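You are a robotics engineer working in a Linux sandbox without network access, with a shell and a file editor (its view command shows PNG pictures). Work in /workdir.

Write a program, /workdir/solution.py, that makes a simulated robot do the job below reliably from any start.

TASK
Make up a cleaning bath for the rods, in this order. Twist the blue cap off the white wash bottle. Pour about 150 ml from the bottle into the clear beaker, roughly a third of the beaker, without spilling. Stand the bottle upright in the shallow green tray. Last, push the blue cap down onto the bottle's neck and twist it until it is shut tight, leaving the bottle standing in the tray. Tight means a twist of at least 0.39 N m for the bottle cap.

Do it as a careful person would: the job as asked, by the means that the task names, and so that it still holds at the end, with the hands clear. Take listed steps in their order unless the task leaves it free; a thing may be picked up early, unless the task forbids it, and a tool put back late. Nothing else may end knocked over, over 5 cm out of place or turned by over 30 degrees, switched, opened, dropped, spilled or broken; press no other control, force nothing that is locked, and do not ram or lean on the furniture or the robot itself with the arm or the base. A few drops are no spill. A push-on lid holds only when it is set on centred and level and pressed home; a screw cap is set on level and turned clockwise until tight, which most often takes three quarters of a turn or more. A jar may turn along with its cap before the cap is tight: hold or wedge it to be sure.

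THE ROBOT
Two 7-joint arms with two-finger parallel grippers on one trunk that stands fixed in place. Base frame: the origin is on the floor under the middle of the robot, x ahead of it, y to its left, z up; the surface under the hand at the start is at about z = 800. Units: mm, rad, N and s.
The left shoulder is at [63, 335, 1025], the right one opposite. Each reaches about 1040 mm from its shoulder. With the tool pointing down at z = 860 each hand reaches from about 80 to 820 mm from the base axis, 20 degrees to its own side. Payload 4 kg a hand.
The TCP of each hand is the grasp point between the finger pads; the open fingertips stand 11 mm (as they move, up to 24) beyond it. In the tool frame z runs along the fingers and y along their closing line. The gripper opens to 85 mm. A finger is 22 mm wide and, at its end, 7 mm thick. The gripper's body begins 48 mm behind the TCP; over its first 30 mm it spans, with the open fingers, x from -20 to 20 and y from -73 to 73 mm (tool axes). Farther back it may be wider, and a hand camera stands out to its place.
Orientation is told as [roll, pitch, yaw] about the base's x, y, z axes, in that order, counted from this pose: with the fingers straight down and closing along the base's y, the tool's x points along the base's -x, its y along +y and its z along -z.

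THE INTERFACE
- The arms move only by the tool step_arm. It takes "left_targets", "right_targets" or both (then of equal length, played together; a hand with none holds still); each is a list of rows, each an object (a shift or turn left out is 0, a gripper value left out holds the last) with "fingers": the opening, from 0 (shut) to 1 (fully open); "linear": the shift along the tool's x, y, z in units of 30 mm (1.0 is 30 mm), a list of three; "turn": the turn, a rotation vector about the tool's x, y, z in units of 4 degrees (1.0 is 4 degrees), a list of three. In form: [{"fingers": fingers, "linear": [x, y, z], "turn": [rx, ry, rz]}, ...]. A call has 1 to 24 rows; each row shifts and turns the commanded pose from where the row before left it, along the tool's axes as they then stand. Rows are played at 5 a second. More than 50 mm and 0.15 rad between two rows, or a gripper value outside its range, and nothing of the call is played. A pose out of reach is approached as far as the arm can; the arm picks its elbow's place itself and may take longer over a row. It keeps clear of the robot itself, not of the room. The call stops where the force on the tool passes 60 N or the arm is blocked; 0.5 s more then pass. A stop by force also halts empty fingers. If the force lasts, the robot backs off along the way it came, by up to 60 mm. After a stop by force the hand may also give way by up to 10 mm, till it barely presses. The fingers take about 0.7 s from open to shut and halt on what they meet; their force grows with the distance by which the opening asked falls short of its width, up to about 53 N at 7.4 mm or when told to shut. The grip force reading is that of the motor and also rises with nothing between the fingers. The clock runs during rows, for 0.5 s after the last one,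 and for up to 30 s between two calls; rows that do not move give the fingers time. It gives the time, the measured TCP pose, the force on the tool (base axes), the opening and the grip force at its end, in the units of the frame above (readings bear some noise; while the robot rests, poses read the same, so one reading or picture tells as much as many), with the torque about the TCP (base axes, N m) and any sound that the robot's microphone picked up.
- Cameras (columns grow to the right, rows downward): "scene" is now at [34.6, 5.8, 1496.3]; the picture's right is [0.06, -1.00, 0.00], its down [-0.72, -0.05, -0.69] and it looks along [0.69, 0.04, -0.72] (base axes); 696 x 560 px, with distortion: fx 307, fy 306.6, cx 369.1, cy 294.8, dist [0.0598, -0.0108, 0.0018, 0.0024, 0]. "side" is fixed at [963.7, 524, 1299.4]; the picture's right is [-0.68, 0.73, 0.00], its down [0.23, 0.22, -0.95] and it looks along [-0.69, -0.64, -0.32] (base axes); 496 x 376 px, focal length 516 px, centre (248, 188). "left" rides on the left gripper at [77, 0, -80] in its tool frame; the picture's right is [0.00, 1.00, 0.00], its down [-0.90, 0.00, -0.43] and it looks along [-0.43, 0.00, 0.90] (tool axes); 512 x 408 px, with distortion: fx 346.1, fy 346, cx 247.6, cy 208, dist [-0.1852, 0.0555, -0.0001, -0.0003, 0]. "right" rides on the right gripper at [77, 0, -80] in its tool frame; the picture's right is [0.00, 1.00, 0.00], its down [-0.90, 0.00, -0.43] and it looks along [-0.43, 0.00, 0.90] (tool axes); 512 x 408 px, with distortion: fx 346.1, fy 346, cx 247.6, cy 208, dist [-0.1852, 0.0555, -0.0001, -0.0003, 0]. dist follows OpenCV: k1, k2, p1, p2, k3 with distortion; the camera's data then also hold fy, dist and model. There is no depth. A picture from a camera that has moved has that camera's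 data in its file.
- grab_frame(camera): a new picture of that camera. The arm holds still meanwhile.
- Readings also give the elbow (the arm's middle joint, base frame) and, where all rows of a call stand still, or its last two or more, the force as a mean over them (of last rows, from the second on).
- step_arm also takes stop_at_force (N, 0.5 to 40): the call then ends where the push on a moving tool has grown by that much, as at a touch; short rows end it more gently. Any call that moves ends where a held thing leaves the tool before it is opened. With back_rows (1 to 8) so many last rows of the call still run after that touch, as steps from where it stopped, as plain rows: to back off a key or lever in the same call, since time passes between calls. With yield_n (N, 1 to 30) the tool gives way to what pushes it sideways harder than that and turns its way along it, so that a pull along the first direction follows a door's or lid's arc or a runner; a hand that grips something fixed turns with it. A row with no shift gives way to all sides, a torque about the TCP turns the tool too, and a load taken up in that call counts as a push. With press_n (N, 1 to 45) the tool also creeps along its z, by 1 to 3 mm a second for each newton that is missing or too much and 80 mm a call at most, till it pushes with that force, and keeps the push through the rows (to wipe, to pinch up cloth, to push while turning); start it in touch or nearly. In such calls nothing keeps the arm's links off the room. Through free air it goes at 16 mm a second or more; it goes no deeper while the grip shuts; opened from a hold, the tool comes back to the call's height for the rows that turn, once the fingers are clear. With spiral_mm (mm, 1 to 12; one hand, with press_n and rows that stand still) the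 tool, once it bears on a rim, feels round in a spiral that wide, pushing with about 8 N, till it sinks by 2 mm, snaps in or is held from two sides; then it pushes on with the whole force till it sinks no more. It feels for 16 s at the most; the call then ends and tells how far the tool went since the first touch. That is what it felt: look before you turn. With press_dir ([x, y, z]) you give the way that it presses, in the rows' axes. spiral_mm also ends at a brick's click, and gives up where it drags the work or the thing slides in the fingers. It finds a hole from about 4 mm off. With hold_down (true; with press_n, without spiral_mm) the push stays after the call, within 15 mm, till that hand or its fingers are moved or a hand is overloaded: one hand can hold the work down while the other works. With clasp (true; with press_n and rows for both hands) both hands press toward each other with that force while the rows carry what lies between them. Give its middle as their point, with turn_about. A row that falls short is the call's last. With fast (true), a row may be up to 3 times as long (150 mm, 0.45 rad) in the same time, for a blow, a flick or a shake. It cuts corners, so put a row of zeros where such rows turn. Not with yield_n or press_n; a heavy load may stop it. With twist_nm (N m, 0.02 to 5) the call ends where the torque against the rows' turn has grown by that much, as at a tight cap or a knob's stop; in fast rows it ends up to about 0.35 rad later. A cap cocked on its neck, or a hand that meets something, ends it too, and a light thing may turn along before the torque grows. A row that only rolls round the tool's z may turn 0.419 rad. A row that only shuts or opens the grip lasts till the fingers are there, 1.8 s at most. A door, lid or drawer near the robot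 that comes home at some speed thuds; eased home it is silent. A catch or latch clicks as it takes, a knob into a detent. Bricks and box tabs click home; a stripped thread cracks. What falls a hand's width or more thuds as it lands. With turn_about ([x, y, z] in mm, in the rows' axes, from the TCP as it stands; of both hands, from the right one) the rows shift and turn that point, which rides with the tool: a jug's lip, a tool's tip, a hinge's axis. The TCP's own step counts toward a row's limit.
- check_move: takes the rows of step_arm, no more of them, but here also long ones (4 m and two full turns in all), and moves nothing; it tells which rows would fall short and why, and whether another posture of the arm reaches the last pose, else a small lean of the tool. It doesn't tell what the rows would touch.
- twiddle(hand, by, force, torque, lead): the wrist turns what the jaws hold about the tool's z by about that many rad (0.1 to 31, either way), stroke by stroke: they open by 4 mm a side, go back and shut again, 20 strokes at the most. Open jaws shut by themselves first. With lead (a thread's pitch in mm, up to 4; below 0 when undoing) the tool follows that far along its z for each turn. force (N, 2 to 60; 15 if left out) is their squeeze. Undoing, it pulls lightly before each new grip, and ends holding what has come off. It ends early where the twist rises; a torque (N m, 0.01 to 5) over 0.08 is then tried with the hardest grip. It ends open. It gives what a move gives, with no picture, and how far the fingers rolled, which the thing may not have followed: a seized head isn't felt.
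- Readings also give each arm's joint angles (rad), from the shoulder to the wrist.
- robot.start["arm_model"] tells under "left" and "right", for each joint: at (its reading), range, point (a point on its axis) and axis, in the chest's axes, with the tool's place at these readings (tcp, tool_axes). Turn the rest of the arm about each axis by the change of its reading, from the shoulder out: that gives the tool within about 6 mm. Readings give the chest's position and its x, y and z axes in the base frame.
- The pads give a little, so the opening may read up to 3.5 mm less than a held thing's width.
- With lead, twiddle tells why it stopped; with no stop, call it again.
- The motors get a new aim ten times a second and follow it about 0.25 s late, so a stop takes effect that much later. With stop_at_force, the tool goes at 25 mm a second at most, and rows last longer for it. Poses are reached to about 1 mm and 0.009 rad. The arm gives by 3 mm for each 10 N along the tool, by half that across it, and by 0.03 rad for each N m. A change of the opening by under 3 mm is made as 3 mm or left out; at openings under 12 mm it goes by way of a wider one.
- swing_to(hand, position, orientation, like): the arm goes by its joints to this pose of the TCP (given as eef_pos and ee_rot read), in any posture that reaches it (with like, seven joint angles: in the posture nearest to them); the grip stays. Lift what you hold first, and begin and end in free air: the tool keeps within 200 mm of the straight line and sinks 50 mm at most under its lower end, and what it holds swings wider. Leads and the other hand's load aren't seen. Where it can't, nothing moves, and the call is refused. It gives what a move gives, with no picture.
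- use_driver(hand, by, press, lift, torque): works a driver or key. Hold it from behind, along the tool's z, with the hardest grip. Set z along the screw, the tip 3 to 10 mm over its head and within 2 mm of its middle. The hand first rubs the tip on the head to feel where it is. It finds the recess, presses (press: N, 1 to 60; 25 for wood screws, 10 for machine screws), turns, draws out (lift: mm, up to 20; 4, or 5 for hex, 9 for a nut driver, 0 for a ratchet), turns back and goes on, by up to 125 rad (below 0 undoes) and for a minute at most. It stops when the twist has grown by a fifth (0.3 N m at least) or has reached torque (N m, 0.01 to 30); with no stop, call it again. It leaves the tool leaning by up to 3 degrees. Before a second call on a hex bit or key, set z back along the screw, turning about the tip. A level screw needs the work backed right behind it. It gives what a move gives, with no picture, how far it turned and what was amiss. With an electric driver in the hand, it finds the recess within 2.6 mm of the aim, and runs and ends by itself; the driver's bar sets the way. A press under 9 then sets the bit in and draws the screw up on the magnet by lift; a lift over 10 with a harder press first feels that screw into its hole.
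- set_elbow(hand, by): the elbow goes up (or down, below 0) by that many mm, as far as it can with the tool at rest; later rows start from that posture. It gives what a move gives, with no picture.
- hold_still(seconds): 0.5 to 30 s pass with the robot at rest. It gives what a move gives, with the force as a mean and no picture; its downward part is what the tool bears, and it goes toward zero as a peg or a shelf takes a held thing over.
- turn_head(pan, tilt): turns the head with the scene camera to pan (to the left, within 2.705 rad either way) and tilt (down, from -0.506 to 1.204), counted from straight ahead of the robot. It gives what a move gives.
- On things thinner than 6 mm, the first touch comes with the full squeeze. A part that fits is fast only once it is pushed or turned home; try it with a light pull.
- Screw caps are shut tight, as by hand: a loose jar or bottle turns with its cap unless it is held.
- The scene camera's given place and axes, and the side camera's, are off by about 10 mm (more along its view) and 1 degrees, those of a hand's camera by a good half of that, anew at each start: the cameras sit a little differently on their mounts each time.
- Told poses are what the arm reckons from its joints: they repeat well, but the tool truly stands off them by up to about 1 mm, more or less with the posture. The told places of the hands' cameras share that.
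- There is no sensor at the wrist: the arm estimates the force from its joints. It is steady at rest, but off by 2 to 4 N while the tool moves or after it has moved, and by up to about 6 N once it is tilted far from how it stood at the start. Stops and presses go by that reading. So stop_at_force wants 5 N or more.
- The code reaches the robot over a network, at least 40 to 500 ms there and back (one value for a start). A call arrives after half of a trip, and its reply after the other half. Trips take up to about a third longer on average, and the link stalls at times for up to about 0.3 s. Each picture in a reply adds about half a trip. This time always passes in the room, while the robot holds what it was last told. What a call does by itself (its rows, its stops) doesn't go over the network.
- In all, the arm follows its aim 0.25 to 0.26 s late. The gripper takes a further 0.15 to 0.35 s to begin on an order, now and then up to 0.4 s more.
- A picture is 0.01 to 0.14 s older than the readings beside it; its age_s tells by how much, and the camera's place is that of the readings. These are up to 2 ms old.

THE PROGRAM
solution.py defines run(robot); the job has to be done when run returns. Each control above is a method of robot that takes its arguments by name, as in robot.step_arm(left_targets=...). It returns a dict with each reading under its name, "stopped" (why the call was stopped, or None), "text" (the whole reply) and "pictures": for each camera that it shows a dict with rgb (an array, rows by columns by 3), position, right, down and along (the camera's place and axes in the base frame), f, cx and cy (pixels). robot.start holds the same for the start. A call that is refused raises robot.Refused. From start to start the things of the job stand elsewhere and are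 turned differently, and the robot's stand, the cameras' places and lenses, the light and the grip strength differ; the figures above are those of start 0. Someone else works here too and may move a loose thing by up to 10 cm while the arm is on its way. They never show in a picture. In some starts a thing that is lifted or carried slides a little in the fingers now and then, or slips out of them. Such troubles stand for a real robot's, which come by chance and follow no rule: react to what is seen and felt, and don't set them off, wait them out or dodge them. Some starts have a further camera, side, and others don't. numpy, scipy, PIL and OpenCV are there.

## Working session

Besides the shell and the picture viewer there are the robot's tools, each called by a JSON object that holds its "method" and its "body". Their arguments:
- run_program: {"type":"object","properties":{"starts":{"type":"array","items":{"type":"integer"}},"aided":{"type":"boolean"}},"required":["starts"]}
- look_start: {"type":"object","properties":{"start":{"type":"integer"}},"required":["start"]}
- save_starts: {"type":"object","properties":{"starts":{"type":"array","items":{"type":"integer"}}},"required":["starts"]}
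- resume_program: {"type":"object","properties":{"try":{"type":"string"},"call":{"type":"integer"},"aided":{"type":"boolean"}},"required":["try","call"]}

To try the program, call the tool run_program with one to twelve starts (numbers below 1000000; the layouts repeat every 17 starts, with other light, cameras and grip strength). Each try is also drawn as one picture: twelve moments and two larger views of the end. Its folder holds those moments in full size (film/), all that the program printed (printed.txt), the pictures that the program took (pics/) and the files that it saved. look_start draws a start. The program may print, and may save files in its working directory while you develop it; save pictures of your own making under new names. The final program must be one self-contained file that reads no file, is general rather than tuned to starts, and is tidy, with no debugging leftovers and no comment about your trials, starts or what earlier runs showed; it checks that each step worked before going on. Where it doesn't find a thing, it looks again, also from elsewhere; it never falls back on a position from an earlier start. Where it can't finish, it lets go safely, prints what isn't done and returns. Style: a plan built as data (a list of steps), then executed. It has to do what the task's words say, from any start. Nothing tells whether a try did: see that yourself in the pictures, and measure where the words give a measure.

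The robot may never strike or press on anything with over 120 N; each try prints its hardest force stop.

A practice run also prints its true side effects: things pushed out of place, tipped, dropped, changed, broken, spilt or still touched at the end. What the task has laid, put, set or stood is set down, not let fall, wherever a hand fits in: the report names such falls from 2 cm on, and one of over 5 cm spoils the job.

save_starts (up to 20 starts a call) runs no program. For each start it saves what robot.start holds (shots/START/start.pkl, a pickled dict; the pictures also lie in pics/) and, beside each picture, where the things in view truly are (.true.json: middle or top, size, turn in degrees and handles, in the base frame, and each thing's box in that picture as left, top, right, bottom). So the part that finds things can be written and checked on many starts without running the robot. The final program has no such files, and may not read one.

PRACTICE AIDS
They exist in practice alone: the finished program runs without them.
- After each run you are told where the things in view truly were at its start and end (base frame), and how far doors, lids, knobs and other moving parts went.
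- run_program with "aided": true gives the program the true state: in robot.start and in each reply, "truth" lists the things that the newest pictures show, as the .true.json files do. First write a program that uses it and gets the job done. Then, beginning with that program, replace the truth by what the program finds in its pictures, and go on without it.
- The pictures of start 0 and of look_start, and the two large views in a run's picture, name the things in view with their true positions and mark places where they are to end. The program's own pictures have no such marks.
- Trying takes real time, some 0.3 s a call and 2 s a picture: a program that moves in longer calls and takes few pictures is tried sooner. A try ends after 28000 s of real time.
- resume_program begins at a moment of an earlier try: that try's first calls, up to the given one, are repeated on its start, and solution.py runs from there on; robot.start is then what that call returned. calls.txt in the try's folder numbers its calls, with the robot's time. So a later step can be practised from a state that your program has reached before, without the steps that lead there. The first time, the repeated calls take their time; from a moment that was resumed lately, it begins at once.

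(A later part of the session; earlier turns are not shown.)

```bash
cd /workdir/dev; cat p6_job.py
```

```text
# ---------------------------------------------------------------- the job

# The left hand's poses for looking the bench over; the last one is where it rests.
SURVEY = np.array([(427, 167, 1163, -66, 68, -75), (403, 158, 1119, -93, 45, -177),
                   (580, 286, 1114, -52, 53, -156), (456, 328, 1110, 190, 98, 0)]) * [1, 1, 1, DEG, DEG, DEG]
NEARBY = (150, 150)  # half size of the area searched for a thing that may have been moved


class Job:
    """What the robot knows and holds, and the steps of the job."""

    def __init__(self, robot):
        self.robot = robot
        self.hands = [Hand(robot, name) for name in SIDE]
        self.holder = self.capper = self.room = self.mouth = None
        self.mounts = {camera: np.zeros(6) for camera in (*SIDE, "scene")}
        self.done, self.surveys = set(), 0
        self.holding = self.opened = False
        self.ml, self.tilt, self.turned = 0.0, 55.0, 0.0
        self.slide, self.cap_bias = np.zeros(3), np.zeros(4)

    # Looking.

    def snap(self, camera):
        return View(camera, self.robot.grab_frame(camera=camera)["pictures"][camera]).correct(self.mounts[camera])

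    def past_arms(self, view):
        return view.hide(np.concatenate([hand.balls() for hand in self.hands]))

    def find(self, thing, views, near=None):
        """Where the bottle, the beaker, the tray or the loose cap shows in views, or None."""
        area, level = (WORKPLACE, BENCH) if near is None else ((near, NEARBY), near[2])
        if thing == "tray":
            place, quality = find_tray(views, area)
        elif thing == "beaker":
            place, quality = find_standing(views, BEAKER, level, area, 5)
        elif thing == "bottle":
            place, quality = find_standing(views, UNCAPPED if self.opened else CAPPED, level, area, 7)
        else:
            place, _, quality = find_loose_cap(views, level, WORKPLACE)
        note("find", thing, place, quality)
        return place if quality > (CAP_SHOWS if thing == "cap" else SHOWS) else None

    def see(self, hand, model, guess, spread, what):
        """Where exactly the hand's camera sees a thing that should be at guess."""
        place, quality = find_near(self.snap(hand.name), model, guess, spread)
        note("see", what, place, quality)
        if quality < SHOWS:
            raise Setback(f"the {what} does not show where it should")
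        return place

    def survey(self):
        """Looks the bench over with all cameras, from other places each time."""
        self.robot.turn_head(pan=0.0, tilt=0.85)
        views, aside = [], self.surveys * np.array([-15, 20 * (-1) ** self.surveys, 15])
        self.surveys += 1
        for pose in shifted(SURVEY, np.tile(aside, (len(SURVEY), 1))):
            for hand in self.hands:
                hand.swing(pose * [1, hand.side, 1, hand.side, 1, hand.side])
            views += [self.past_arms(self.snap(hand.name)) for hand in self.hands]
        views.append(self.past_arms(self.snap("scene")))
        for hand in self.hands:
            hand.at_rest = copy.copy(hand)
        self.mounts = calibrate(views)
        views = [view.correct(self.mounts[view.camera]) for view in views]
        places = {}
        for thing in ("bottle", "beaker", "tray"):
            places[thing] = self.find(thing, views)
            if places[thing] is None:
                raise Setback(f"the {thing} was not found")
            views = [view.hide(bottle_balls(places["bottle"])) for view in views]
        self.room = Room(clutter_heights(views), **places)

    def steer(self, plan):
        """Takes the capper along the route that plan makes, if need be by way of its own side. Returns the route."""
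        try:
            route = plan(Routes(self.capper, self.room))
        except NoWay:
            note("by way of rest")
            self.park_capper()
            route = plan(Routes(self.capper, self.room))
        note("steer", route.pose[0], route.cost)
        self.capper.go(route.legs["reach"][0])
        return route

    def park_capper(self):
        capper = self.capper
        try:
            route = plan_above(Routes(capper, self.room), [capper.at_rest.pose[:3]], [0], self.holder.balls())
            capper.go(route.legs["reach"][0])
        except NoWay:
            note("parks by swing")
            capper.go([raised(capper.pose, SWING_Z + 50)], 25)
            capper.swing(capper.at_rest.pose)

    def watch(self, foot, swept=HELD[:0], views=FROM_ABOVE, shunned=()):
        """Brings the capper's camera to look at what stands at foot, out of the way of the balls swept."""
        present = self.holder.balls()

        def plan(routes):
            looks = plan_looks(routes, foot, views, present)
            looks.cost += hindrance(looks, foot, np.r_[present, swept], swept if views is FROM_ASIDE else present)
            for yaw in shunned:
                looks.cost += 4 * (np.cos(looks.pose[:, 3] - yaw) > 0.9)
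            return looks.best(1)

        self.steer(plan)

    def locate(self, thing, *args):
        """Finds a thing again, if need be from several sides, and tells whether it has been moved.

        A new place counts only once a second look has borne it out."""
        room, views, shunned = self.room, [], []
        old = last = getattr(room, thing)
        for _ in range(5):
            self.watch(last, *args, shunned=shunned)
            shunned.append(self.capper.pose[3])
            views = views[:-1] + [self.past_arms(self.snap(camera)) for camera in (self.capper.name, "scene")]
            if thing != "bottle":
                views = [view.hide(bottle_balls(room.bottle + self.lift() * UP)) for view in views]
            place = self.find(thing, views, old)
            if place is not None and gap(place, last) < 10:
                setattr(room, thing, place if thing == "tray" else room.beneath(place))
                return gap(place, old) > 10
            last = last if place is None else place
        raise Setback(f"the {thing} was not found again")

    def confirm(self, thing, *args):
        if self.locate(thing, *args):
            raise Setback(f"the {thing} has been moved")

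    # The bottle.

    def plan(self, holder, capper):
        """The holder's best route through all that is left to do with the bottle."""
        room, routes, waiting = self.room, Routes(holder, self.room), capper.balls()
        tops = [room.tray + CAP_TOP * UP] + ([] if room.cap is None else [room.cap + PINCH_H * UP])
        reaches, capping = over_cap(capper, np.array(tops))
        if not self.holding:
            routes = plan_take(routes, waiting)
        if Job.uncap not in self.done and over_cap(capper, room.bottle[None] + CAP_TOP * UP)[0][0] > 0.3:
            spots = room.free_spots(BOTTLE_R)
            routes = plan_shift(routes, spots[over_cap(capper, spots + CAP_TOP * UP)[0] < 0.05][:12:2], waiting)
        if Job.pour not in self.done:
            routes = plan_pour(routes, plan_looks(Routes(capper.at_rest, room), room.beaker, FROM_ASIDE, HELD[:0]))
        routes = plan_tray(routes, capping[0], capping[1:].reshape(-1, 4))
        routes.cost += reaches[0] + ("shift" in routes.legs)
        note("plan", holder.name, routes.cost, {k: (v[0, -1, :4] / [1, 1, 1, DEG]).round().astype(int).tolist() for k, v in routes.legs.items() if k in ("grip", "shift", "to beaker", "to tray")})
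        return routes

    def share_out(self):
        """Decides which hand holds the bottle and which works the cap."""
        options = []
        for holder, capper in (self.hands, self.hands[::-1]):
            with contextlib.suppress(NoWay):
                options.append((self.plan(holder, capper).cost[0], holder.name, holder, capper))
        if not options:
            self.done.discard(Job.survey)
            raise Setback("neither hand has a clear way to do the job")
        *_, self.holder, self.capper = min(options)

    def held_foot(self):
        mouth, axis = held_bottle(self.slide)
        return self.holder.pose[:3] + frame(self.holder.pose) @ (mouth - BOTTLE_H * axis)

    def lift(self):
        """How far the bottle is off what lies beneath it."""
        return self.held_foot()[2] - self.room.bottle[2] if self.holding else 0.0

    def see_slide(self, view):
        """Sees how the bottle sits in the fingers by now, with the help of the capper's view."""
        holder, model = self.holder, UNCAPPED if self.opened else CAPPED
        self.slide = find_slide(self.snap(holder.name), self.past_arms(view), model, holder.tcp, holder.axes, self.slide)
        self.room.bottle = self.room.beneath(self.held_foot())

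    def held_badly(self):
        return (np.abs(self.slide) > MOST_SLIDE).any()

    def take_bottle(self):
        """Makes sure that the holder has a good grip on the bottle, looking again at each stage of the way."""
        holder, room = self.holder, self.room
        if self.holding and self.held_badly():
            self.stand_bottle() if self.lift() < 6 else self.stand_aside(room.free_spots(BOTTLE_R))
        if self.holding:
            return
        route = self.plan(holder, self.capper)
        holder.swing(route.legs["swing"][0, 0], route.swept[0])
        self.confirm("bottle", route.balls(until="grip"))
        holder.go(route.legs["reach"][0])
        self.confirm("bottle", route.balls(after="reach", until="grip"))
        for distance in (STAND_OFF / 2, 0):
            room.bottle = self.see(holder, CLOSE_BODY, room.bottle, 4, "bottle")
            aligned = backed(grip_pose(room.bottle, holder.pose[3]), distance)
            holder.go([backed(aligned, STAND_OFF / 2), aligned], 12)
        self.close_on_bottle()

    def close_on_bottle(self):
        self.holder.fingers(0)
        if not self.holder.holds(BOTTLE_R):
            raise Setback("the fingers did not close on the bottle")
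        self.holding, self.slide = True, np.zeros(3)

    def bear(self, stops, step=15, turn=0.07):
        """Moves the held bottle, and notices if it is lost on the way."""
        holder = self.holder
        stopped = holder.move(stops, step, turn)
        self.room.bottle = self.room.beneath(self.held_foot())
        if not holder.holds(BOTTLE_R):
            self.holding = False
            raise Setback("the bottle slipped out of the fingers")
        if stopped:
            raise Setback(f"the arm with the bottle was stopped: {stopped}")

    def bear_along(self, route, leg):
        """Lifts and carries the bottle along a leg of route, with a look at the grip after each stretch."""
        middle, *end = route.legs[leg][0]
        for stops in (route.legs[leg + " up"][0], [middle], end):
            held_well = not self.held_badly()
            self.bear([shifted(stop, -self.slide[0] * UP) for stop in stops])
            self.see_slide(self.snap(self.capper.name))
            if held_well and self.held_badly():
                raise Setback("the bottle has slid in the fingers")

    def bring(self, thing):
        """Carries the bottle to the beaker or the tray, with the other hand's camera on it. Returns the route."""
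        self.take_bottle()
        route = self.plan(self.holder, self.capper)
        self.confirm(thing, route.balls(HELD, until="to " + thing))
        self.bear_along(route, "to " + thing)
        return route

    def stand_bottle(self):
        """Sets the bottle down, lets it come upright, and takes it again."""
        holder, room = self.holder, self.room
        if not holder.lower(max(self.lift(), 0) + 25) or self.lift() > 6 and not holder.lower(self.lift() + 16):
            raise Setback("the bottle did not come to stand")
        holder.fingers(1)
        self.holding = False
        room.bottle = self.see(holder, CLOSE_BODY, room.bottle, 4, "bottle")
        holder.go([grip_pose(room.bottle, holder.pose[3])], 8)
        self.close_on_bottle()

    def stand_aside(self, spots):
        """Stands the held bottle on one of spots."""
        self.park_capper()
        self.done.discard(Job.stand_in_tray)
        self.bear_along(plan_shift(Routes(self.holder, self.room), spots[:24:3], self.capper.balls()), "shift")
        self.stand_bottle()

    def back_off(self):
        """Opens the holder's fingers and takes them away from the bottle."""
        holder = self.holder
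        self.holding = False
        holder.fingers(1)
        if holder.pose[2] < SWING_Z - 5:
            ahead = (self.room.bottle - holder.pose[:3]) @ heading(holder.pose[3])
            away = backed(holder.pose, np.clip(STAND_OFF - ahead, 0, STAND_OFF))
            self.watch(self.room.bottle, holder.sweep([away, raised(away, SWING_Z)]))
            holder.go([away], 12)
            holder.go([raised(away, SWING_Z)], 25)

    def fetch(self):
        """Takes the bottle and, if the capper can't reach its cap, stands it on a free spot nearer by."""
        self.take_bottle()
        route = self.plan(self.holder, self.capper)
        if "shift" in route.legs:
            self.watch(self.room.bottle, route.balls(HELD, until="stand"))
            self.bear_along(route, "shift")
        if self.lift() > 10:
            self.stand_bottle()

    def stand_in_tray(self):
        self.bring("tray")
        self.confirm("tray")
        self.stand_bottle()
        self.confirm("tray")

    # The cap on the bottle.

    def hover(self, places, turns=(0, -1.1, 1.1)):
        """Brings the capper's fingers over one of places, with room for its wrist to turn there."""
        self.steer(lambda routes: plan_above(routes, places, turns, self.holder.balls()[13:]))

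    def cap_seat(self):
        return self.room.bottle + CAP_TOP * UP

    def rise(self):
        """Takes the capper straight up from the bottle, and unwinds its wrist if that is near its end."""
        capper = self.capper
        above = raised(pose_at(capper.pose[:3], capper.pose[3], math.pi / 2), self.cap_seat()[2] + CAP_HOVER)
        unwind = capper.side * (capper.q[6] - np.clip(capper.q[6], -2.3, 2.3))
        capper.go([above, above + [0, 0, 0, unwind, 0, 0]], 12)

    def straddle_cap(self, top):
        """Brings the open fingers down round the cap on the bottle."""
        capper = self.capper
        capper.fingers(0.7)
        self.hover([top])
        for height in (25, CAP_SINK):
            top = self.see(capper, CAP, top, 4, "cap")
            capper.settle(pose_at(top + height * UP, capper.pose[3], math.pi / 2))

    def see_cap_and_mouth(self):
        """From over the open bottle: its mouth, and the held cap's top in the tool frame with its lean."""
        capper = self.capper
        for turn in (0, 0.4, -0.8):
            capper.go([capper.pose + [0, 0, 0, turn, 0, 0]])
            view = self.snap(capper.name)
            mouth, mouth_shows = find_near(view, MOUTH, self.room.bottle + BOTTLE_H * UP, 4)
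            cap, cap_shows = find_held_cap(view, capper.tcp, capper.axes)
            note("cap and mouth", mouth, mouth_shows, cap, cap_shows)
            if min(mouth_shows, cap_shows) > SHOWS:
                return mouth, cap
        raise Setback("the cap does not show over the bottle's open mouth")

    def unscrew(self):
        """Undoes the cap that the fingers are round, and lifts it off."""
        if not any("come off" in self.capper.twiddle(by=-12.0, force=50, lead=-THREAD_PITCH)[0] for _ in range(2)):
            raise Setback("the cap did not come off")
        self.opened, self.room.cap = True, None
        self.done.discard(Job.seat_cap)
        self.rise()

    def uncap(self):
        capper = self.capper
        if not self.opened:
            self.fetch()
            self.straddle_cap(self.cap_seat())
            self.unscrew()
        if capper.holds(CAP_R):
            mouth, cap = self.see_cap_and_mouth()
            # The cap hangs level and right over the mouth: what the camera makes of it otherwise is the camera's error.
            self.cap_bias = cap - [(mouth - capper.tcp) @ capper.axes[:, 0], cap[1], CAP_SINK, 0]

    def seat_cap(self):
        """Sets the cap level on the neck, pushes it down, and starts it on its thread with half a turn."""
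        capper = self.capper
        self.take_bottle()
        try:
            self.take_cap()
        except NoWay:
            self.make_room()
            raise
        self.hover([self.cap_seat()], (0, -math.pi - 0.5, 0.5))
        mouth, cap = self.see_cap_and_mouth()
        *top, lean = cap - self.cap_bias

        def on_rim():
            note("height", (capper.tcp + capper.axes @ top - mouth)[2])
            return (capper.tcp + capper.axes @ top - mouth)[2] > CAP_H - 5

        pose = pose_at(mouth + (CAP_H + 10) * UP, capper.pose[3], math.pi / 2 + lean)
        capper.settle(shifted(pose, -frame(pose) @ top))
        if not capper.lower(CAP_H + 12) or not capper.holds(CAP_R):
            raise Setback("the cap did not meet the neck")
        capper.press([{}] * 5, **({"spiral_mm": 5} if on_rim() else {}))
        if on_rim():
            raise Setback("the cap rests on the rim of the neck")
        yaw = capper.pose[3]
        stopped = capper.press([{"turn": [0, 0, 3]}] * 15, twist_nm=TIGHT_NM, turn_about=top)
        self.opened, self.mouth, self.turned = False, mouth, yaw - capper.pose[3]
        note("turned", np.array(top), lean, stopped, self.turned, on_rim())
        capper.fingers(0.7)
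        self.rise()

    def tighten(self):
        """Turns the cap on to the torque. One that binds early sits askew, and is taken off to be set anew."""
        capper, top = self.capper, self.mouth + (CAP_TOP - BOTTLE_H) * UP
        self.take_bottle()
        self.straddle_cap(top + UP)
        stopped, turned = capper.twiddle(by=10.0, force=30, torque=TIGHT_NM, lead=THREAD_PITCH)
        self.turned += turned
        note("twiddled", stopped, self.turned)
        if "rose to the torque" not in stopped or self.turned < LEAST_TURN:
            self.unscrew()
            raise Setback("the cap did not run home on its thread")
        capper.fingers(0.7)
        self.rise()
        self.see(capper, CAP, top, 4, "cap")

    # The loose cap.

    def lay_cap(self, swept):
        """Lays the held cap on a free spot near the bottle and the tray, clear of the balls swept."""
        capper, room = self.capper, self.room
        spots = room.free_spots(CAP_R)
        spots = spots[gap(spots, room.bottle) > 125] + PINCH_H * UP
        cost, balls = over_cap(capper, spots)
        cost += 4 * shortfall((clearance(balls[..., :3], swept) - balls[..., 3]).min(1), 50)
        self.hover(spots[np.argsort(cost + (gap(spots, capper.pose) + gap(spots, room.tray)) / 250)[:12:2]], [0])
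        capper.go([shifted(capper.pose, (15 - CAP_HOVER) * UP)], 15)
        if not capper.lower(25) or not capper.holds(CAP_R):
            raise Setback("the cap did not come to lie on the bench")
        capper.fingers(0.7)
        room.cap = room.beneath(capper.tcp)
        capper.go([shifted(capper.pose, CAP_HOVER * UP)], 15)

    def put_cap_aside(self):
        """Gets the cap out of the way, unless it has come to lie so."""
        room = self.room
        if room.cap is None or gap(room.cap, room.tray) < 110 or Job.pour in self.done:
            self.take_cap()
            self.lay_cap(self.plan(self.holder, self.capper).balls(after="to tray"))

    def take_cap(self):
        """Makes sure that the capper has the cap, and first turns it top up if it lies otherwise."""
        capper, room, turned_along = self.capper, self.room, None
        for _ in range(5):
            if capper.holds(CAP_R):
                room.cap = None
                return
            capper.fingers(0.7)
            self.locate("cap")
            self.hover([room.cap + PINCH_H * UP], [0])
            view = self.snap(capper.name)
            foot, axis, quality = find_loose_cap([view], room.cap[2], (room.cap, (12, 12)))
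            hollow = match([view], HOLLOW, foot[None], UP, 2)[0] > 0.5
            note("loose cap", foot, axis, quality, hollow)
            if quality < SHOWS:
                raise Setback("the cap does not show where it should")
            if axis is not None:
                yaws = axis + math.pi * np.arange(-3, 4)
                turned_along = self.turn_over(foot, yaws if turned_along is None else yaws[np.cos(yaws - turned_along) > 0], 70 * DEG)
            elif hollow:
                turned_along = self.turn_over(foot, capper.side * YAWS, 50 * DEG)
            else:
                capper.go([pinch_pose(foot + 18 * UP, capper.pose[3], math.pi / 2)], 15)
                capper.lower(18)
                self.close_on_cap()
        raise Setback("the cap could not be turned top up")

    def close_on_cap(self):
        self.capper.fingers(0)
        if not self.capper.holds(CAP_R):
            raise Setback("the fingers did not close on the cap")

    def turn_over(self, foot, yaws, dip):
        """Gives the loose cap a quarter turn. Returns the yaw along which it was turned."""
        capper = self.capper
        legs = self.steer(lambda routes: plan_turn_over(routes, foot, yaws, dip, self.holder.balls())).legs
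        capper.go(legs["grip"][0], 10)
        self.close_on_cap()
        capper.go(legs["turn"][0], 10, 0.08)
        capper.lower(30)
        capper.fingers(0.7)
        capper.go(legs["away"][0], 15)
        return capper.pose[3]

    def seek_cap(self):
        """Looks for the cap after it has left the fingers: on the bottle's neck, else on the bench."""
        capper, room, lost_at = self.capper, self.room, self.capper.tcp
        capper.fingers(0.7)
        self.hover([self.cap_seat()])
        top, quality = find_near(self.snap(capper.name), CAP, self.cap_seat() + 2 * UP, 4)
        note("on the neck", quality)
        if quality > CAP_SHOWS:
            self.straddle_cap(top)
            self.unscrew()
        else:
            room.cap = room.beneath(lost_at)
            self.locate("cap")

    def make_room(self):
        """Takes the bottle and the holder well away from the loose cap, which is then to be laid in a better place."""
        holder, spots = self.holder, self.room.free_spots(BOTTLE_R)
        self.stand_aside(spots[gap(spots, self.room.cap) > 220])
        self.back_off()
        self.park_capper()
        holder.swing(holder.at_rest.pose)
        self.done.discard(Job.put_cap_aside)

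    # The pour.

    def pour(self):
        """Tilts the bottle by ever smaller steps, till the level in the beaker is right."""
        holder, room, camera = self.holder, self.room, self.capper.name
        route = self.bring("beaker")
        self.confirm("beaker", route.balls(HELD, after="to beaker", until="pour"), FROM_ASIDE)
        place, yaw, sense = room.beaker, holder.pose[3], np.sign(route.legs["pour"][0, 0, 5])
        before = self.snap(camera)
        beaker, shows = find_near(before, BEAKER, place, 4)
        note("beaker", beaker, shows)
        if shows < 0.3:
            raise Setback("the beaker does not show well enough to read its level")

        def tip(*tilts):
            self.bear([pour_pose(place, yaw, sense, tilt * DEG, held_bottle(self.slide)[0]) for tilt in tilts], 10, 0.06)

        def gauge(expected):
            self.robot.hold_still(seconds=1.5)
            view = self.snap(camera)
            if match([view], BEAKER, beaker[None], UP, 0)[0] < 0.4 * shows:
                raise Setback("the beaker is not where it was")
            seen = liquid_volume(view, before, beaker, expected)
            self.ml = expected if seen is None else seen
            note("pour", self.tilt, seen, self.ml)
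            self.see_slide(view)

        self.tilt, at_first = self.tilt - 5, self.ml
        tip(0, 20, 40, 50)
        try:
            while self.ml < WANTED_ML - 5:
                step = np.clip((WANTED_ML - self.ml) / ML_PER_DEGREE * 0.6, 0.3, 3.0)
                if self.tilt + step > 104:
                    raise Setback("the bottle gave too little")
                self.tilt += step
                tip(self.tilt)
                gauge(self.ml + ML_PER_DEGREE * step * (self.ml > at_first + 10))
        finally:
            if self.holding:
                tip(55, 40, 20, 0)
        gauge(self.ml)
        if self.ml < WANTED_ML - 15:
            raise Setback("the beaker holds too little")

    # The end, and setbacks.

    def finish(self):
        self.back_off()
        self.locate("bottle")
        self.locate("tray")
        note("end", self.room.bottle, self.room.tray)
        if gap(self.room.bottle, self.room.tray) > IN_TRAY:
            self.done.discard(Job.stand_in_tray)
            raise Setback("the bottle no longer stands in the tray")

    def recover(self):
        """After a setback: frees the hands, and finds again what they have lost."""
        capper, room = self.capper, self.room
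        if not self.holder:
            return
        if gap(capper.pose, room.bottle) < BOTTLE_R:
            if not self.opened:
                capper.fingers(0.7)
            self.rise()
        if room.cap is not None:
            capper.fingers(0.7)
        capper.go([raised(capper.pose, BENCH + PINCH_H + CAP_HOVER)], 15)
        if not self.holding:
            self.back_off()
            self.locate("bottle")
        if self.opened and room.cap is None and not capper.holds(CAP_R):
            self.seek_cap()

    def put_cap_down(self):
        if self.opened and self.capper.holds(CAP_R):
            self.lay_cap(self.holder.balls())

    def put_bottle_down(self):
        if self.lift() > 10:
            self.stand_aside(self.room.free_spots(BOTTLE_R))
        self.back_off()


PLAN = [
    ("look the bench over", Job.survey),
    ("share out the work between the hands", Job.share_out),
    ("twist the cap off the bottle", Job.uncap),
    ("lay the cap aside", Job.put_cap_aside),
    ("pour 150 ml into the beaker", Job.pour),
    ("stand the bottle in the tray", Job.stand_in_tray),
    ("push the cap onto the neck", Job.seat_cap),
    ("twist the cap tight", Job.tighten),
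    ("take the hands clear", Job.finish),
]
LETTING_GO = [
    ("put the cap down", Job.put_cap_down),
    ("put the bottle down", Job.put_bottle_down),
]
TRIES = 6


def attempt(job, name, *steps):
    """Runs steps, and tells whether they worked."""
    try:
        for step in steps:
            step(job)
    except (Setback, job.robot.Refused) as setback:
        print(f"Setback in '{name}': {setback}")
        return False
    return True


def run(robot):
    """Takes the first step of the plan that is not done, till none is left; a setback may undo earlier steps."""
    job, setbacks, worked = Job(robot), collections.Counter(), True
    while undone := [(name, step) for name, step in PLAN if step not in job.done]:
        name, step = undone[0]
        if setbacks[name] == TRIES:
            for release in LETTING_GO if job.holder else []:
                attempt(job, *release)
            print("Not done:", "; ".join(name for name, _ in undone))
            return
        worked = attempt(job, name, step) if worked else attempt(job, name, Job.recover, step)
        if worked:
            job.done.add(step)
        else:
            setbacks[name] += 1
    print(f"Done, with about {job.ml:.0f} ml in the beaker.")
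```

```bash
cd /workdir/dev; cat sim.py; cat devhook.py; cat ../lg; ls ../runs | tail -40; ls ../runs/*/room.pkl ../runs/*/*/room.pkl 2>/dev/null | head -50
```

```text
# offline flow test: kinematic robot, toy world, perfect eyes
import os; os.environ['OMP_NUM_THREADS']=os.environ['OPENBLAS_NUM_THREADS']='1'
VERB=int(os.environ.get('V',0))
def note(*a):
    if VERB>1 and a[0] not in('level','slide','see','pour','height'): print('   NOTE',*[round(x,2) if isinstance(x,float) else np.round(x,2) if isinstance(x,np.ndarray) else x for x in a])
exec(open('/workdir/dev/off.py').read()); exec(open('/workdir/dev/fake.py').read())
ROOMS={}
for f in sorted(glob.glob('/workdir/runs/*/room.pkl')):
    if int(f.split('/')[-2][:3])>=11: ROOMS[int(f.split('start')[1].split('/')[0])%17]=f.split('/')[-2]
class V_:
    def __init__(s,camera,pic): s.camera=camera; s.W=WORLD
    def correct(s,m): return s
    def hide(s,b): return s
class World(Fake):
    def __init__(s,L,seed):
        run=ROOMS[L]; S=pickle.load(open(f'/workdir/runs/{run}/start.pkl','rb')); super().__init__(S)
        R=pickle.load(open(f'/workdir/runs/{run}/room.pkl','rb'))['room']; s.rng=np.random.default_rng(seed*17+L)
        s.heights=800+4.*(R['field']==0).sum(2)-4; s.heights[s.heights>800]+=0
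        s.true=Room(s.heights,R['bottle'],R['beaker'],R['tray']); s.true.bare=R['bare']
        s.bottle,s.beaker,s.tray=(R[k].copy() for k in('bottle','beaker','tray')); s.axis=UP
        s.cap='on'; s.capat=None; s.lie=0; s.capyaw=0; s.tight=True; s.ml=0; s.holder=None; s.capper=None; s.rel=None
        s.ev={}; s.log=[]; s.nb=s.nc=0; s.worst={}; s.spill=0
    def say(s,*a): s.log.append(' '.join(map(str,a))); VERB and print('  WORLD',*a)
    def floor(s,p): return 809. if gap(p,s.tray)<80 else 800.
    def captop(s):
        if s.cap=='on': return s.bottle+191*s.axis
        if s.cap=='held': t,R=s.fk(s.capper); return t+4*R[:,2]
        return s.capat+16*UP
    def grip(s,n,f):
        t,R=s.fk(n); s.o[n]=85*f
        if f>0.5:
            if s.holder==n:
                s.holder=None; h=s.bottle[2]-s.floor(s.bottle)
                if h>5: s.say('!! bottle dropped',round(h))
                s.bottle[2]-=h; s.axis=UP
            if s.capper==n and s.cap=='held':
                p=t+R@[0,0,12]; s.capper=None
                if gap(p,s.bottle)<10 and p[2]>s.bottle[2]+170: s.cap='on'; s.tight=False
                else:
                    if p[2]>835: s.say('!! cap dropped',p.round())
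                    up=R@s.capup; s.lie=0 if up[2]>0.7 else 2 if up[2]<-0.7 else 1; s.capyaw=math.atan2(up[1],up[0])
                    s.cap='loose'; s.capat=np.r_[p[:2],s.floor(p)]
        elif s.holder is None and np.linalg.norm(t-s.bottle-95*UP)<12:
            s.holder=n; s.o[n]=71; s.rel=(R.T@(s.bottle-t),R.T@UP); s.slide=np.zeros(3)
        elif s.cap=='loose' and np.linalg.norm(t-s.capat-20*UP)<25:
            s.cap='held'; s.capper=n; s.o[n]=37; s.capup=R.T@[UP,heading(np.float64(s.capyaw)),-UP][s.lie]
    def free(s,near,r,lo,hi,skip):
        for _ in range(300):
            p=near+heading(np.float64(s.rng.uniform(0,7)))*s.rng.uniform(lo,hi); p[2]=near[2]
            if not (260<p[0]<790): continue
            ring_=p+heading(np.arange(12)*0.524)*r
            ok=s.true.is_bare(ring_)|(gap(ring_,s.true.tray)<100)
            balls=np.concatenate([s.arm[n].balls(s.q[n][None])[0] for n in SIDE])
            if ok.all() and all(gap(p,getattr(s,k))>r+rr for k,rr in(('bottle',45),('beaker',45),('tray',85)) if k!=skip) and (s.cap!='loose' or skip=='capat' or gap(p,s.capat)>r+25) \
               and clearance(p+UP*np.arange(0,190 if skip=='bottle' else 110 if skip=='beaker' else 20,19)[:,None],balls).min()>r: return p
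        return near
    def row(s,n,opt):
        t,R=s.fk(n); s.nrow=getattr(s,'nrow',0)+1
        for k in('bottle','beaker','tray','capat'):
            if s.ev.get(k,1e9)<=s.nrow and not(k=='bottle' and (s.holder or s.bottle[2]>805)) and not(k=='tray' and gap(s.bottle,s.tray)<90) and not(k=='capat' and s.cap!='loose'):
                p=s.free(getattr(s,k),{'tray':75,'capat':25}.get(k,42),40,100,k); s.say('moved',k,(p-getattr(s,k))[:2].round()); setattr(s,k,p); del s.ev[k]
        if s.holder==n:
            s.bottle,s.axis=t+R@s.rel[0],R@s.rel[1]; h=s.bottle[2]-s.floor(s.bottle); tilt=math.acos(min(1,s.axis[2]))/DEG
            if tilt>77:
                new=max(0,(tilt-78)*20-s.ml-s.spill)
                if gap(s.bottle+188*s.axis,s.beaker)<30: s.ml+=new
                elif new: s.spill+=new; s.say('!! spill')
            if tilt<5 and h>20:
                s.nb+=1
                if s.nb==s.ev.get('slip'):
                    s.bottle=s.bottle+R[:,2]*[1,1,0]*35; s.bottle[2]=s.floor(s.bottle); s.holder=None; s.o[n]=0; s.say('bottle slips out',s.bottle.round()); return 'the held thing left the tool'
                if s.nb==s.ev.get('slide'):
                    s.slide=np.array([-min(h,36),10,0.]); m,u=held_bottle(s.slide); s.rel=(m-188*u,u); s.bottle=t+R@s.rel[0]; s.say('bottle slides')
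            if 'stop_at_force' in opt and h<=0.5: return 'force'
        if s.cap=='held' and s.capper==n:
            p=t+R@[0,0,12]; on=gap(p,s.bottle)<10 and p[2]>s.bottle[2]+150
            if 'stop_at_force' in opt and p[2]-8<(s.bottle[2]+181 if on else s.floor(p)+(0 if abs((R@s.capup)[2])>.7 else 11)): return 'force'
            s.nc+=1
            if s.nc==s.ev.get('capslip'):
                s.capper=None; s.o[n]=0
                if on and s.rng.random()<.5: s.cap='on'; s.tight=False; s.say('cap falls on the neck')
                else:
                    s.cap='loose'; s.capat=s.free(np.r_[p[:2],800.],25,0,170,'capat'); s.lie=s.rng.choice([0,0,2,2,1]); s.capyaw=s.rng.uniform(0,7); s.say('cap falls',s.capat.round(),s.lie)
                return 'the held thing left the tool'
        elif 'stop_at_force' in opt and s.holder!=n and t[2]<823: return 'force'
        s.clash(n)
    def clash(s,n):
        m=[k for k in SIDE if k!=n][0]; A,B=(s.arm[k].balls(s.q[k][None],HELD if s.holder==k else HELD[:0])[0] for k in(n,m))
        near=s.holder and gap(s.fk([k for k in SIDE if k!=s.holder][0])[0],s.bottle)<25
        a=A[-33:] if near else A; b=B[-33:] if near else B
        d={'arms':(clearance(a[:,:3],b)-a[:,3]).min()}
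        al=np.hypot(np.maximum(gap(A,s.beaker)-39,0),np.maximum(A[:,2]-910,0))-A[:,3]; d['beaker']=al.min()
        if s.holder is None:
            al=np.hypot(np.maximum(gap(A,s.bottle)-37,0),np.maximum(A[:,2]-s.bottle[2]-191,0))-A[:,3]; d['bottle']=al[8:].min() if gap(s.fk(n)[0],s.bottle)<90 else al.min()
        for k,v in d.items():
            if v<-6 and s.worst.get(k,0)>=-6: s.say('!! near',k,n,round(v),'call',s.calls)
            s.worst[k]=min(s.worst.get(k,99),v)
    def twiddle(s,hand,by,**o):
        t,R=s.fk(hand); s.calls+=1; assert np.linalg.norm(t-s.captop())<12,'twiddle off cap'
        if s.holder is None: s.say('!! twiddle without holder')
        if by<0: s.cap='held'; s.capper=hand; s.o[hand]=37; s.capup=R.T@UP
        else: s.tight=True; s.o[hand]=46
        k=SIDE[hand]; want=-k*np.sign(-by)*(5.4 if by<0 else 1.3); q=s.q[hand].copy(); q[6]=np.clip(q[6]+want,-2.9,2.9); s.q[hand]=q; s.cmd[hand]=s.fk(hand)
        return s.reply('it has come off its thread' if by<0 else 'the twist at the wrist rose to the torque',**{'fingers rolled':1.3})
    def sees(s,camera,p,r=0):
        if camera=='scene': return True
        t,R=s.fk(camera); eye=t+R@EYE; ax=R@[-math.sin(EYE_TILT),0,math.cos(EYE_TILT)]
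        return unit(p-eye)@ax>math.cos(38*DEG)
    def sight(s,camera):
        t,R=s.fk(camera); eye=t+R@EYE; m=[k for k in SIDE if k!=camera][0]; B=s.arm[m].balls(s.q[m][None],HELD)[0]
        w=unit((eye-s.beaker)*[1,1,0]); pts=np.array([s.beaker+h*UP+rot(a*UP)@-w*36 for h in(10,42) for a in np.linspace(-1.2,1.2,7)])
        return (clearance(pts+np.linspace(0,.9,30)[:,None,None]*(eye-pts),B).min(0)>-3).mean()
def patch():
    g=globals(); g['View']=V_; g['calibrate']=lambda v:{k:0 for k in(*SIDE,'scene')}; g['clutter_heights']=lambda v:WORLD.heights
    def inarea(p,area): return (np.abs(p[:2]-np.array(area[0])[:2])<np.array(area[1])+5).all()
    g['find_tray']=lambda v,area:(WORLD.tray.copy(),0.8*inarea(WORLD.tray,area))
    def fs(v,model,z,area,step): p=WORLD.beaker if model is BEAKER else WORLD.bottle; return np.r_[p[:2],z],0.8*inarea(p,area)
    g['find_standing']=fs
    def fn(v,model,guess,spread):
        W=WORLD; p=W.beaker if model is BEAKER else W.bottle if model is CLOSE_BODY else W.bottle+188*UP if model is MOUTH else W.captop()
        return np.r_[p[:2],guess[2]],0.8*(gap(p,guess)<3*spread and abs(p[2]-guess[2])<15 and not(model is MOUTH and W.cap=='on'))
    g['find_near']=fn
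    g['find_held_cap']=lambda v,t,a:(np.array([0,0,4.,0]),0.8*(WORLD.cap=='held'))
    g['find_slide']=lambda *a:WORLD.slide.copy()
    g['find_loose_cap']=lambda v,z,area:(np.r_[WORLD.capat[:2],z],WORLD.capyaw if WORLD.lie==1 else None,0.8*inarea(WORLD.capat,area)) if WORLD.cap=='loose' else (np.array([500,0,z]),None,0)
    def mt(v,model,feet,*a):
        if model is HOLLOW: return np.array([float(WORLD.lie==2)])
        x=WORLD.sight(v[0].camera); WORLD.worst['sight']=min(WORLD.worst.get('sight',1),x); return np.array([0.8*x*(gap(feet[0],WORLD.beaker)<5)])
    g['match']=mt
    g['liquid_volume']=lambda *a:WORLD.ml if WORLD.ml>10 else None
def trial(L,seed,kinds=None):
    global WORLD; WORLD=W=World(L,seed); r=W.rng; out=[]
    if seed:
        for k in (kinds or r.choice(['bottle','beaker','tray','capat','slip','slide','capslip'],2,replace=False)):
            W.ev[k]={'bottle':r.integers(1,25),'beaker':r.integers(1,110),'tray':r.integers(1,220),'capat':r.integers(60,200),'slip':r.integers(1,30),'slide':r.integers(1,30),'capslip':r.integers(1,60)}[k]
    def pr(*a): W.say('>',' '.join(map(str,a)).replace('Setback in ',''))
    import builtins; globals()['print']=lambda *a:(pr(*a) if str(a[0]).startswith(('Setback','Done','Not done')) else builtins.print(*a)); t=time.time()
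    try: run(W)
    except Exception as e:
        import traceback; W.say('!! CRASH',traceback.format_exc()[-600:])
    ok=W.cap=='on' and W.tight and gap(W.bottle,W.tray)<20 and 135<W.ml<170 and not W.holder and not any('!!' in l for l in W.log)
    w=' '.join(f'{k}{v:.0f}' if k!='sight' else f'sight{v:.2f}' for k,v in W.worst.items())
    builtins.print(L,seed,'ok' if ok else 'FAIL',f'{time.time()-t:.0f}s',w,'' if ok and not VERB else ' | '.join(l[:95] if 'CRASH' not in l else l for l in W.log),flush=True)
patch()
if __name__=='__main__':
    Ls=sorted(ROOMS) if sys.argv[1]=='all' else [int(x) for x in sys.argv[1].split(',')]
    jobs=[(L,int(s),sys.argv[3].split(',') if len(sys.argv)>3 else None) for s in sys.argv[2].split(',') for L in Ls]
    if len(jobs)==1: trial(*jobs[0])
    else:
        import multiprocessing as mp
        with mp.Pool(2) as p: p.starmap(trial,jobs,1)


# ======== dev hook (not part of the final program)
import json as _json, builtins as _b, time as _time, traceback as _tb
np.set_printoptions(precision=2, suppress=True, linewidth=220)
_LOG = open('log.txt', 'w')
def log(*a): _b.print(*a, file=_LOG, flush=True)
def note(*a): log('   NOTE', *[round(x, 2) if isinstance(x, float) else np.round(x, 2) if isinstance(x, np.ndarray) else x for x in a])
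def print(*a): _b.print(*a); log('PRINT', *a)
class _Proxy:
    def __init__(self, robot):
        self._r = robot; self.start = robot.start; self.Refused = robot.Refused; self.n = 0; self.truth = {}; self.pics = 0
        self._note(robot.start)
        import pickle; pickle.dump({k: v for k, v in robot.start.items() if k != 'pictures'}, open('start.pkl', 'wb'))
    def _note(self, r):
        for t in r.get('truth') or []:
            if 'centre' in t: self.truth[t['name']] = t
    def __getattr__(self, name):
        def f(**kw):
            self.n += 1
            try: r = getattr(self._r, name)(**kw)
            except self._r.Refused as e:
                log(self.n, name, 'REFUSED', e); raise
            self._note(r)
            opts = {k: (len(v) if k.endswith('targets') else np.round(v, 2).tolist() if isinstance(v, list) else v) for k, v in kw.items()}
            if name == 'grab_frame':
                self.pics += 1
                T = {t['name'].split()[-1]: (t['centre'], t['tilt']) for t in r.get('truth') or [] if 'centre' in t and t['name'] in ('tool wash bottle', 'bottle cap', 'cleaning beaker', 'green rod tray')}
                log(self.n, 'PIC', self.pics, kw['camera'], _json.dumps(T))
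            elif name == 'check_move': log(self.n, name, r['text'][:160].replace('\n', ' | '))
            else:
                hs = [h for h in SIDE if h + '_targets' in kw or kw.get('hand') == h]
                log(self.n, name, r['time_s'], opts, ('STOP ' + r['stopped'][:90]) if r['stopped'] else '', r.get('sound', ''), r.get('fingers rolled', ''),
                    *[f"\n      {h[0]} {r[h+'_eef_pos']} {r[h+'_ee_rot']} F{r[h+'_contact_force']} Tz{r[h+'_torque'][2]} o{r[h+'_opening']} g{r[h+'_finger_force']} q{np.round(r[h+'_joint angles'], 2).tolist()}" for h in hs])
                for l in r['text'].split('\n'):
                    if not l.startswith(('left_', 'right_', 'chest', 'head', 'time_s', 'left joints', 'right joints', 'stopped', 'strokes', 'fingers rolled')): log('      >>', l[:200])
            return r
        return f
_run = run
def run(robot):
    global PROXY
    PROXY = _Proxy(robot); t = _time.process_time()
    try: _run(PROXY)
    except Exception:
        log(_tb.format_exc()); raise
    finally: log('cpu', _time.process_time() - t)
_share = Job.share_out
def _dump(self):
    import pickle; pickle.dump(dict(room=self.room.__dict__, q=[h.q for h in self.hands], pose=[h.pose for h in self.hands], mounts=self.mounts), open('room.pkl', 'wb'))
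    return _share(self)
PLAN[:] = [(n, _dump if s is _share else s) for n, s in PLAN]
#!/bin/bash
# compact log: notes, prints, stops
for r in "$@"; do echo "== $r"; grep -E 'NOTE|PRINT|STOP|REFUSED|Error|cpu' /workdir/runs/$r/log.txt | grep -v 'NOTE steer\|NOTE pour .* None 0.0\|NOTE level\|NOTE slide' | sed -E 's/ +/ /g; s/NOTE //; s/\{.(left|right)_targets[^}]*\}//' | cut -c1-${W:-150}; done
009_start21
009_start24
009_start25
009_start27
009_start28
009_start32
010_start22
011_start22
011_start23
011_start35
012_start35
012_start36
012_start37
012_start38
012_start39
012_start40
013_start39
014_start39
015_start39
016_start39
017_start39
018_start22
019_start22
020_start35
020_start39
021_start0
021_start17
021_start37
021_start38
022_start0
022_start41
022_start42
023_start0
023_start41
023_start42
024_start43
024_start44
024_start45
024_start46
024_start47
../runs/011_start22/room.pkl
../runs/011_start23/room.pkl
../runs/011_start35/room.pkl
../runs/012_start35/room.pkl
../runs/012_start36/room.pkl
../runs/012_start37/room.pkl
../runs/012_start38/room.pkl
../runs/012_start39/room.pkl
../runs/012_start40/room.pkl
../runs/020_start35/room.pkl
../runs/020_start39/room.pkl
../runs/021_start0/room.pkl
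../runs/021_start17/room.pkl
../runs/021_start37/room.pkl
../runs/021_start38/room.pkl
../runs/022_start0/room.pkl
../runs/022_start41/room.pkl
../runs/022_start42/room.pkl
../runs/023_start0/room.pkl
../runs/023_start41/room.pkl
../runs/023_start42/room.pkl
../runs/024_start43/room.pkl
../runs/024_start44/room.pkl
../runs/024_start45/room.pkl
../runs/024_start46/room.pkl
../runs/024_start47/room.pkl
```

```bash
cd /workdir/dev; cat off.py fake.py; V=2 timeout 500 python3 sim.py 12 0 | cut -c1-200 | head -40
```

```text
# offline harness
import json, glob, os, sys, pickle, time, re
from PIL import Image
def parts(*names):
    for n in names: exec(compile(open('/workdir/dev/'+n).read(), n, 'exec'), globals())
parts(*sorted(os.path.basename(f) for f in glob.glob('/workdir/dev/p[0-9]_*.py')))
np.set_printoptions(precision=2, suppress=True, linewidth=200)
def load(f):
    d=json.load(open(f[:-4]+'.json')); d['rgb']=np.array(Image.open(f).convert('RGB'))
    v=View(f[:-4].split('_')[-1],d); v.file=f; return v
def views(run, start=False):
    return [load(f) for f in sorted(glob.glob(f'/workdir/runs/{run}/pics/*.png')) if start or '/000_' not in f]
def truth(layout):
    T={}
    for f in glob.glob(f'/workdir/shots/{layout%17}/pics/*.true.json'):
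        for t in json.load(open(f))['things']:
            if 'centre' in t: T[t['name']]=t
    return T
def logtruth(run):
    T={}
    for l in open(f'/workdir/runs/{run}/log.txt'):
        if ' PIC ' in l:
            for k,v in json.loads(l[l.index('{'):]).items(): T.setdefault(k,np.array(v[0]))
    return T
def crop(img,x0,y0,x1,y1,s):
    return cv2.resize(img[max(0,int(y0)):int(y1),max(0,int(x0)):int(x1)],None,fx=s,fy=s,interpolation=cv2.INTER_CUBIC)
def gray(a,lo=None,hi=None):
    a=np.nan_to_num(np.asarray(a,float)); lo=a.min() if lo is None else lo; hi=a.max() if hi is None else hi
    return np.clip((a-lo)/(hi-lo+1e-9)*255,0,255).astype(np.uint8)
def save(name,ims,cols=None):
    cols=cols or len(ims); h=max(i.shape[0] for i in ims); w=max(i.shape[1] for i in ims)
    W=np.zeros((h*math.ceil(len(ims)/cols),w*cols,3),np.uint8)
    for k,i in enumerate(ims):
        if i.ndim==2: i=np.dstack([i]*3)
        W[(k//cols)*h:(k//cols)*h+i.shape[0],(k%cols)*w:(k%cols)*w+i.shape[1]]=i
    Image.fromarray(W).save('/workdir/pics/'+name+'.png')
def mark(img,px,col=(255,0,0),s=1,off=(0,0)):
    for p in np.reshape(px,(-1,2)):
        if np.all(np.abs(p)<5000): cv2.circle(img,(int(round((p[0]-off[0]+.5)*s-.5)),int(round((p[1]-off[1]+.5)*s-.5))),1 if s>1.5 else 0,col,-1)
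    return img
SURV=[f'009_start{s}' for s in (18,20,21,24,25,27,28,32)]
def survey(run):
    V=views(run); M=pickle.load(open('/workdir/dev/mounts.pkl','rb')) if os.path.exists('/workdir/dev/mounts.pkl') else {}
    if run not in M:
        M[run]=calibrate(V[:9]); pickle.dump(M,open('/workdir/dev/mounts.pkl','wb'))
    return [v.correct(M[run][v.camera]) for v in V], logtruth(run)
def tool_of(v):
    o,A=v.told; y=A[0]; z=unit(A[2]*math.cos(EYE_TILT)-A[1]*math.sin(EYE_TILT)); ax=np.c_[np.cross(y,z),y,z]
    return o-ax@EYE, ax
def pictruth(run):
    out=[]
    for l in open(f'/workdir/runs/{run}/log.txt'):
        if ' PIC ' in l: out.append({k:(np.array(v[0]),v[1]) for k,v in json.loads(l[l.index('{'):]).items()})
    return out
def overlay(v,model,foot,axis,s=3,half=70):
    c=v.project(np.array(foot)); x0,y0=int(max(0,c[0]-half)),int(max(0,c[1]-half))
    im=crop(v.rgb,x0,y0,x0+2*half,y0+2*half,s)
    for _,sh in model: mark(im,v.project(outline(v,sh,np.array(foot)[None],axis,0)[1]),s=s,off=(x0,y0))
    return im
def pours(run):
    """(before view, beaker, [(tilt, view)]) from the log"""
    V,_=survey(run); n=0; out=[]; before=None
    for l in open(f'/workdir/runs/{run}/log.txt'):
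        if ' PIC ' in l: n+=1
        if 'NOTE beaker' in l: before=V[n-1]; bk=np.array([float(x) for x in l[l.index('[')+1:l.index(']')].split()]); out=[]
        if 'NOTE pour ' in l: out.append((float(l.split()[2]),V[n-1]))
        if 'NOTE poured' in l: out.append((0,V[n-1]))
    return before,bk,out
def states(run):
    """for each PIC: truth, and each hand's (tcp, axes, q, opening)"""
    out=[]; H={}
    for l in open(f'/workdir/runs/{run}/log.txt'):
        m=re.match(r'\s+([lr]) (\[.*?\]) (\[.*?\]) F.* o([\d.]+) g.* q(\[.*\])',l)
        if m: H={**H,{'l':'left','r':'right'}[m[1]]:(np.array(json.loads(m[2])),Rotation.from_euler('xyz',json.loads(m[3])).as_matrix()@TOOL_DOWN,np.array(json.loads(m[5])),float(m[4]))}
        if ' PIC ' in l: out.append(({k:(np.array(v[0]),v[1]) for k,v in json.loads(l[l.index('{'):]).items()},H))
    return out
def arms(run):
    S=pickle.load(open(f'/workdir/runs/{run}/start.pkl','rb')); return {n:Arm(S['arm_model'][n],np.array(S['chest position'])) for n in SIDE}
def held(run):
    V,_=survey(run); A=arms(run)
    for k,(v,(T,H)) in enumerate(zip(V,states(run))):
        for n,(tcp,ax,q,o) in H.items():
            if 68<o<76 and v.camera!=n and 'bottle' in T and tcp[2]>915:
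                v.hide(np.concatenate([A[m].balls(H[m][2][None])[0] for m in H]))
                yield k+1,v,T,tcp,ax
# a kinematic stand-in for the robot
class Fake:
    class Refused(Exception): pass
    def __init__(self,S,q=None):
        self.S=S; self.arm={n:Arm(S['arm_model'][n],np.array(S['chest position'])) for n in SIDE}
        self.q=q or {n:np.array(S[n+'_joint angles']) for n in SIDE}; self.o={n:85.2 for n in SIDE}; self.cmd={n:self.fk(n) for n in SIDE}
        self.start={**S,**self.reply()}; self.calls=0
    def fk(self,n): t,R,_,_=self.arm[n].forward(self.q[n][None]); return t[0],R[0]
    def reply(self,stopped=None,**kw):
        r={'stopped':stopped,'text':'',**kw}
        for n in SIDE:
            t,R=self.fk(n); r.update({n+'_eef_pos':t.tolist(),n+'_ee_rot':Rotation.from_matrix(R@TOOL_DOWN).as_euler('xyz').tolist(),n+'_joint angles':self.q[n].tolist(),n+'_opening':self.o[n]})
        return r
    def ik(self,n,p,R,q=None,rounds=4):
        import warnings
        with warnings.catch_warnings():
            warnings.simplefilter('ignore'); a=Rotation.from_matrix(R).as_euler('ZYZ')
        self.q[n]=self.arm[n].inverse(np.r_[p,a-[0,math.pi/2,0]][None],(self.q[n] if q is None else np.array(q))[None],rounds)[0][0]
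    def row(self,n,options): return None
    def grip(self,n,f): self.o[n]=85*f
    def step_arm(self,left_targets=None,right_targets=None,**options):
        n,rows=('left',left_targets) if left_targets is not None else ('right',right_targets); self.calls+=1
        assert 1<=len(rows)<=24,len(rows)
        for r in rows:
            l,t=np.array(r.get('linear',[0,0,0]))*30.,np.array(r.get('turn',[0,0,0]))*4*DEG
            if np.linalg.norm(l)>50 or np.linalg.norm(t)>(0.419 if not t[:2].any() and not l.any() else 0.15): raise self.Refused('row too long')
        for r in rows:
            p,R=self.cmd[n]; self.cmd[n]=p+R@np.array(r.get('linear',[0,0,0]))*30,R@rot(np.array(r.get('turn',[0,0,0]))*4*DEG); self.ik(n,*self.cmd[n])
            if 'fingers' in r: self.grip(n,r['fingers'])
            s=self.row(n,options)
            if s: self.cmd[n]=self.fk(n); return self.reply(s)
        return self.reply()
    def swing_to(self,hand,position,orientation,like):
        self.cmd[hand]=np.array(position),Rotation.from_euler('xyz',orientation).as_matrix()@TOOL_DOWN; self.ik(hand,*self.cmd[hand],like,10); return self.reply()
    def grab_frame(self,camera): return {'pictures':{camera:None},'truth':[{'name':'bottle cap','centre':[440,-20,808],'tilt':0}]}
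    def hold_still(self,seconds): return self.reply()
    def turn_head(self,**k): return self.reply()
   NOTE find bottle [ 628.87 -153.07  800.  ] 0.8
   NOTE find beaker [685.51 138.29 800.  ] 0.8
   NOTE find tray [ 342.21 -149.66  809.  ] 0.8
   NOTE plan left [5.69] {'grip': [629, -155, 895, 285], 'to beaker': [569, 136, 930, 270], 'to tray': [342, -152, 930, 255]}
   NOTE plan right [21.51] {'grip': [629, -151, 895, 75], 'shift': [541, -38, 930, 75], 'to beaker': [574, 170, 930, 75], 'to tray': [342, -148, 930, 90]}
   NOTE plan left [5.69] {'grip': [629, -155, 895, 285], 'to beaker': [569, 136, 930, 270], 'to tray': [342, -152, 930, 255]}
   NOTE steer [ 495.18 -286.75 1130.89   -5.5     1.      0.  ] [0.26]
   NOTE find bottle [ 628.87 -153.07  800.  ] 0.8
   NOTE steer [ 495.18 -286.75 1130.89   -5.5     1.      0.  ] [0.]
   NOTE find bottle [ 628.87 -153.07  800.  ] 0.8
   NOTE plan left [5.24] {'to beaker': [569, 136, 930, 270], 'to tray': [342, -152, 930, 255]}
   NOTE steer [ 628.87 -153.07  991.     -3.35    1.57    0.  ] [0.94]
   NOTE cap and mouth [ 628.87 -153.07  988.  ] 0.8 [0. 0. 4. 0.] 0.8
   NOTE plan left [5.24] {'to beaker': [569, 136, 930, 270], 'to tray': [342, -152, 930, 255]}
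   NOTE steer [ 480.   -250.    824.5    -0.79    1.57    0.  ] [1.82]
   NOTE plan left [5.24] {'to beaker': [569, 136, 930, 270], 'to tray': [342, -152, 930, 255]}
   NOTE steer [ 409.08  -21.31 1203.37    0.52    0.92    0.  ] [11.3]
   NOTE find beaker [685.51 138.29 800.  ] 0.8
   NOTE steer [ 488.36   85.46 1067.47    0.26    0.81    0.  ] [12.67]
   NOTE find beaker [685.51 138.29 800.  ] 0.8
   NOTE beaker [685.51 138.29 800.  ] 0.8
  WORLD > 'pour 150 ml into the beaker': the beaker is not where it was
   NOTE plan left [5.46] {'to beaker': [569, 136, 930, 270], 'to tray': [342, -152, 930, 255]}
   NOTE steer [ 409.08  -21.31 1203.37    0.52    0.92    0.  ] [0.3]
   NOTE find beaker [685.51 138.29 800.  ] 0.8
   NOTE steer [ 488.36   85.46 1067.47    0.26    0.81    0.  ] [12.68]
   NOTE find beaker [685.51 138.29 800.  ] 0.8
   NOTE beaker [685.51 138.29 800.  ] 0.8
  WORLD > 'pour 150 ml into the beaker': the beaker is not where it was
   NOTE plan left [5.46] {'to beaker': [569, 136, 930, 270], 'to tray': [342, -152, 930, 255]}
   NOTE steer [ 409.08  -21.31 1203.37    0.52    0.92    0.  ] [0.31]
   NOTE find beaker [685.51 138.29 800.  ] 0.8
   NOTE steer [ 488.36   85.46 1067.47    0.26    0.81    0.  ] [12.68]
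   NOTE find beaker [685.51 138.29 800.  ] 0.8
   NOTE beaker [685.51 138.29 800.  ] 0.8
  WORLD > 'pour 150 ml into the beaker': the beaker is not where it was
   NOTE plan left [5.46] {'to beaker': [569, 136, 930, 270], 'to tray': [342, -152, 930, 255]}
   NOTE steer [ 409.08  -21.31 1203.37    0.52    0.92    0.  ] [0.34]
   NOTE find beaker [685.51 138.29 800.  ] 0.8
   NOTE steer [ 488.36   85.46 1067.47    0.26    0.81    0.  ] [12.69]
```

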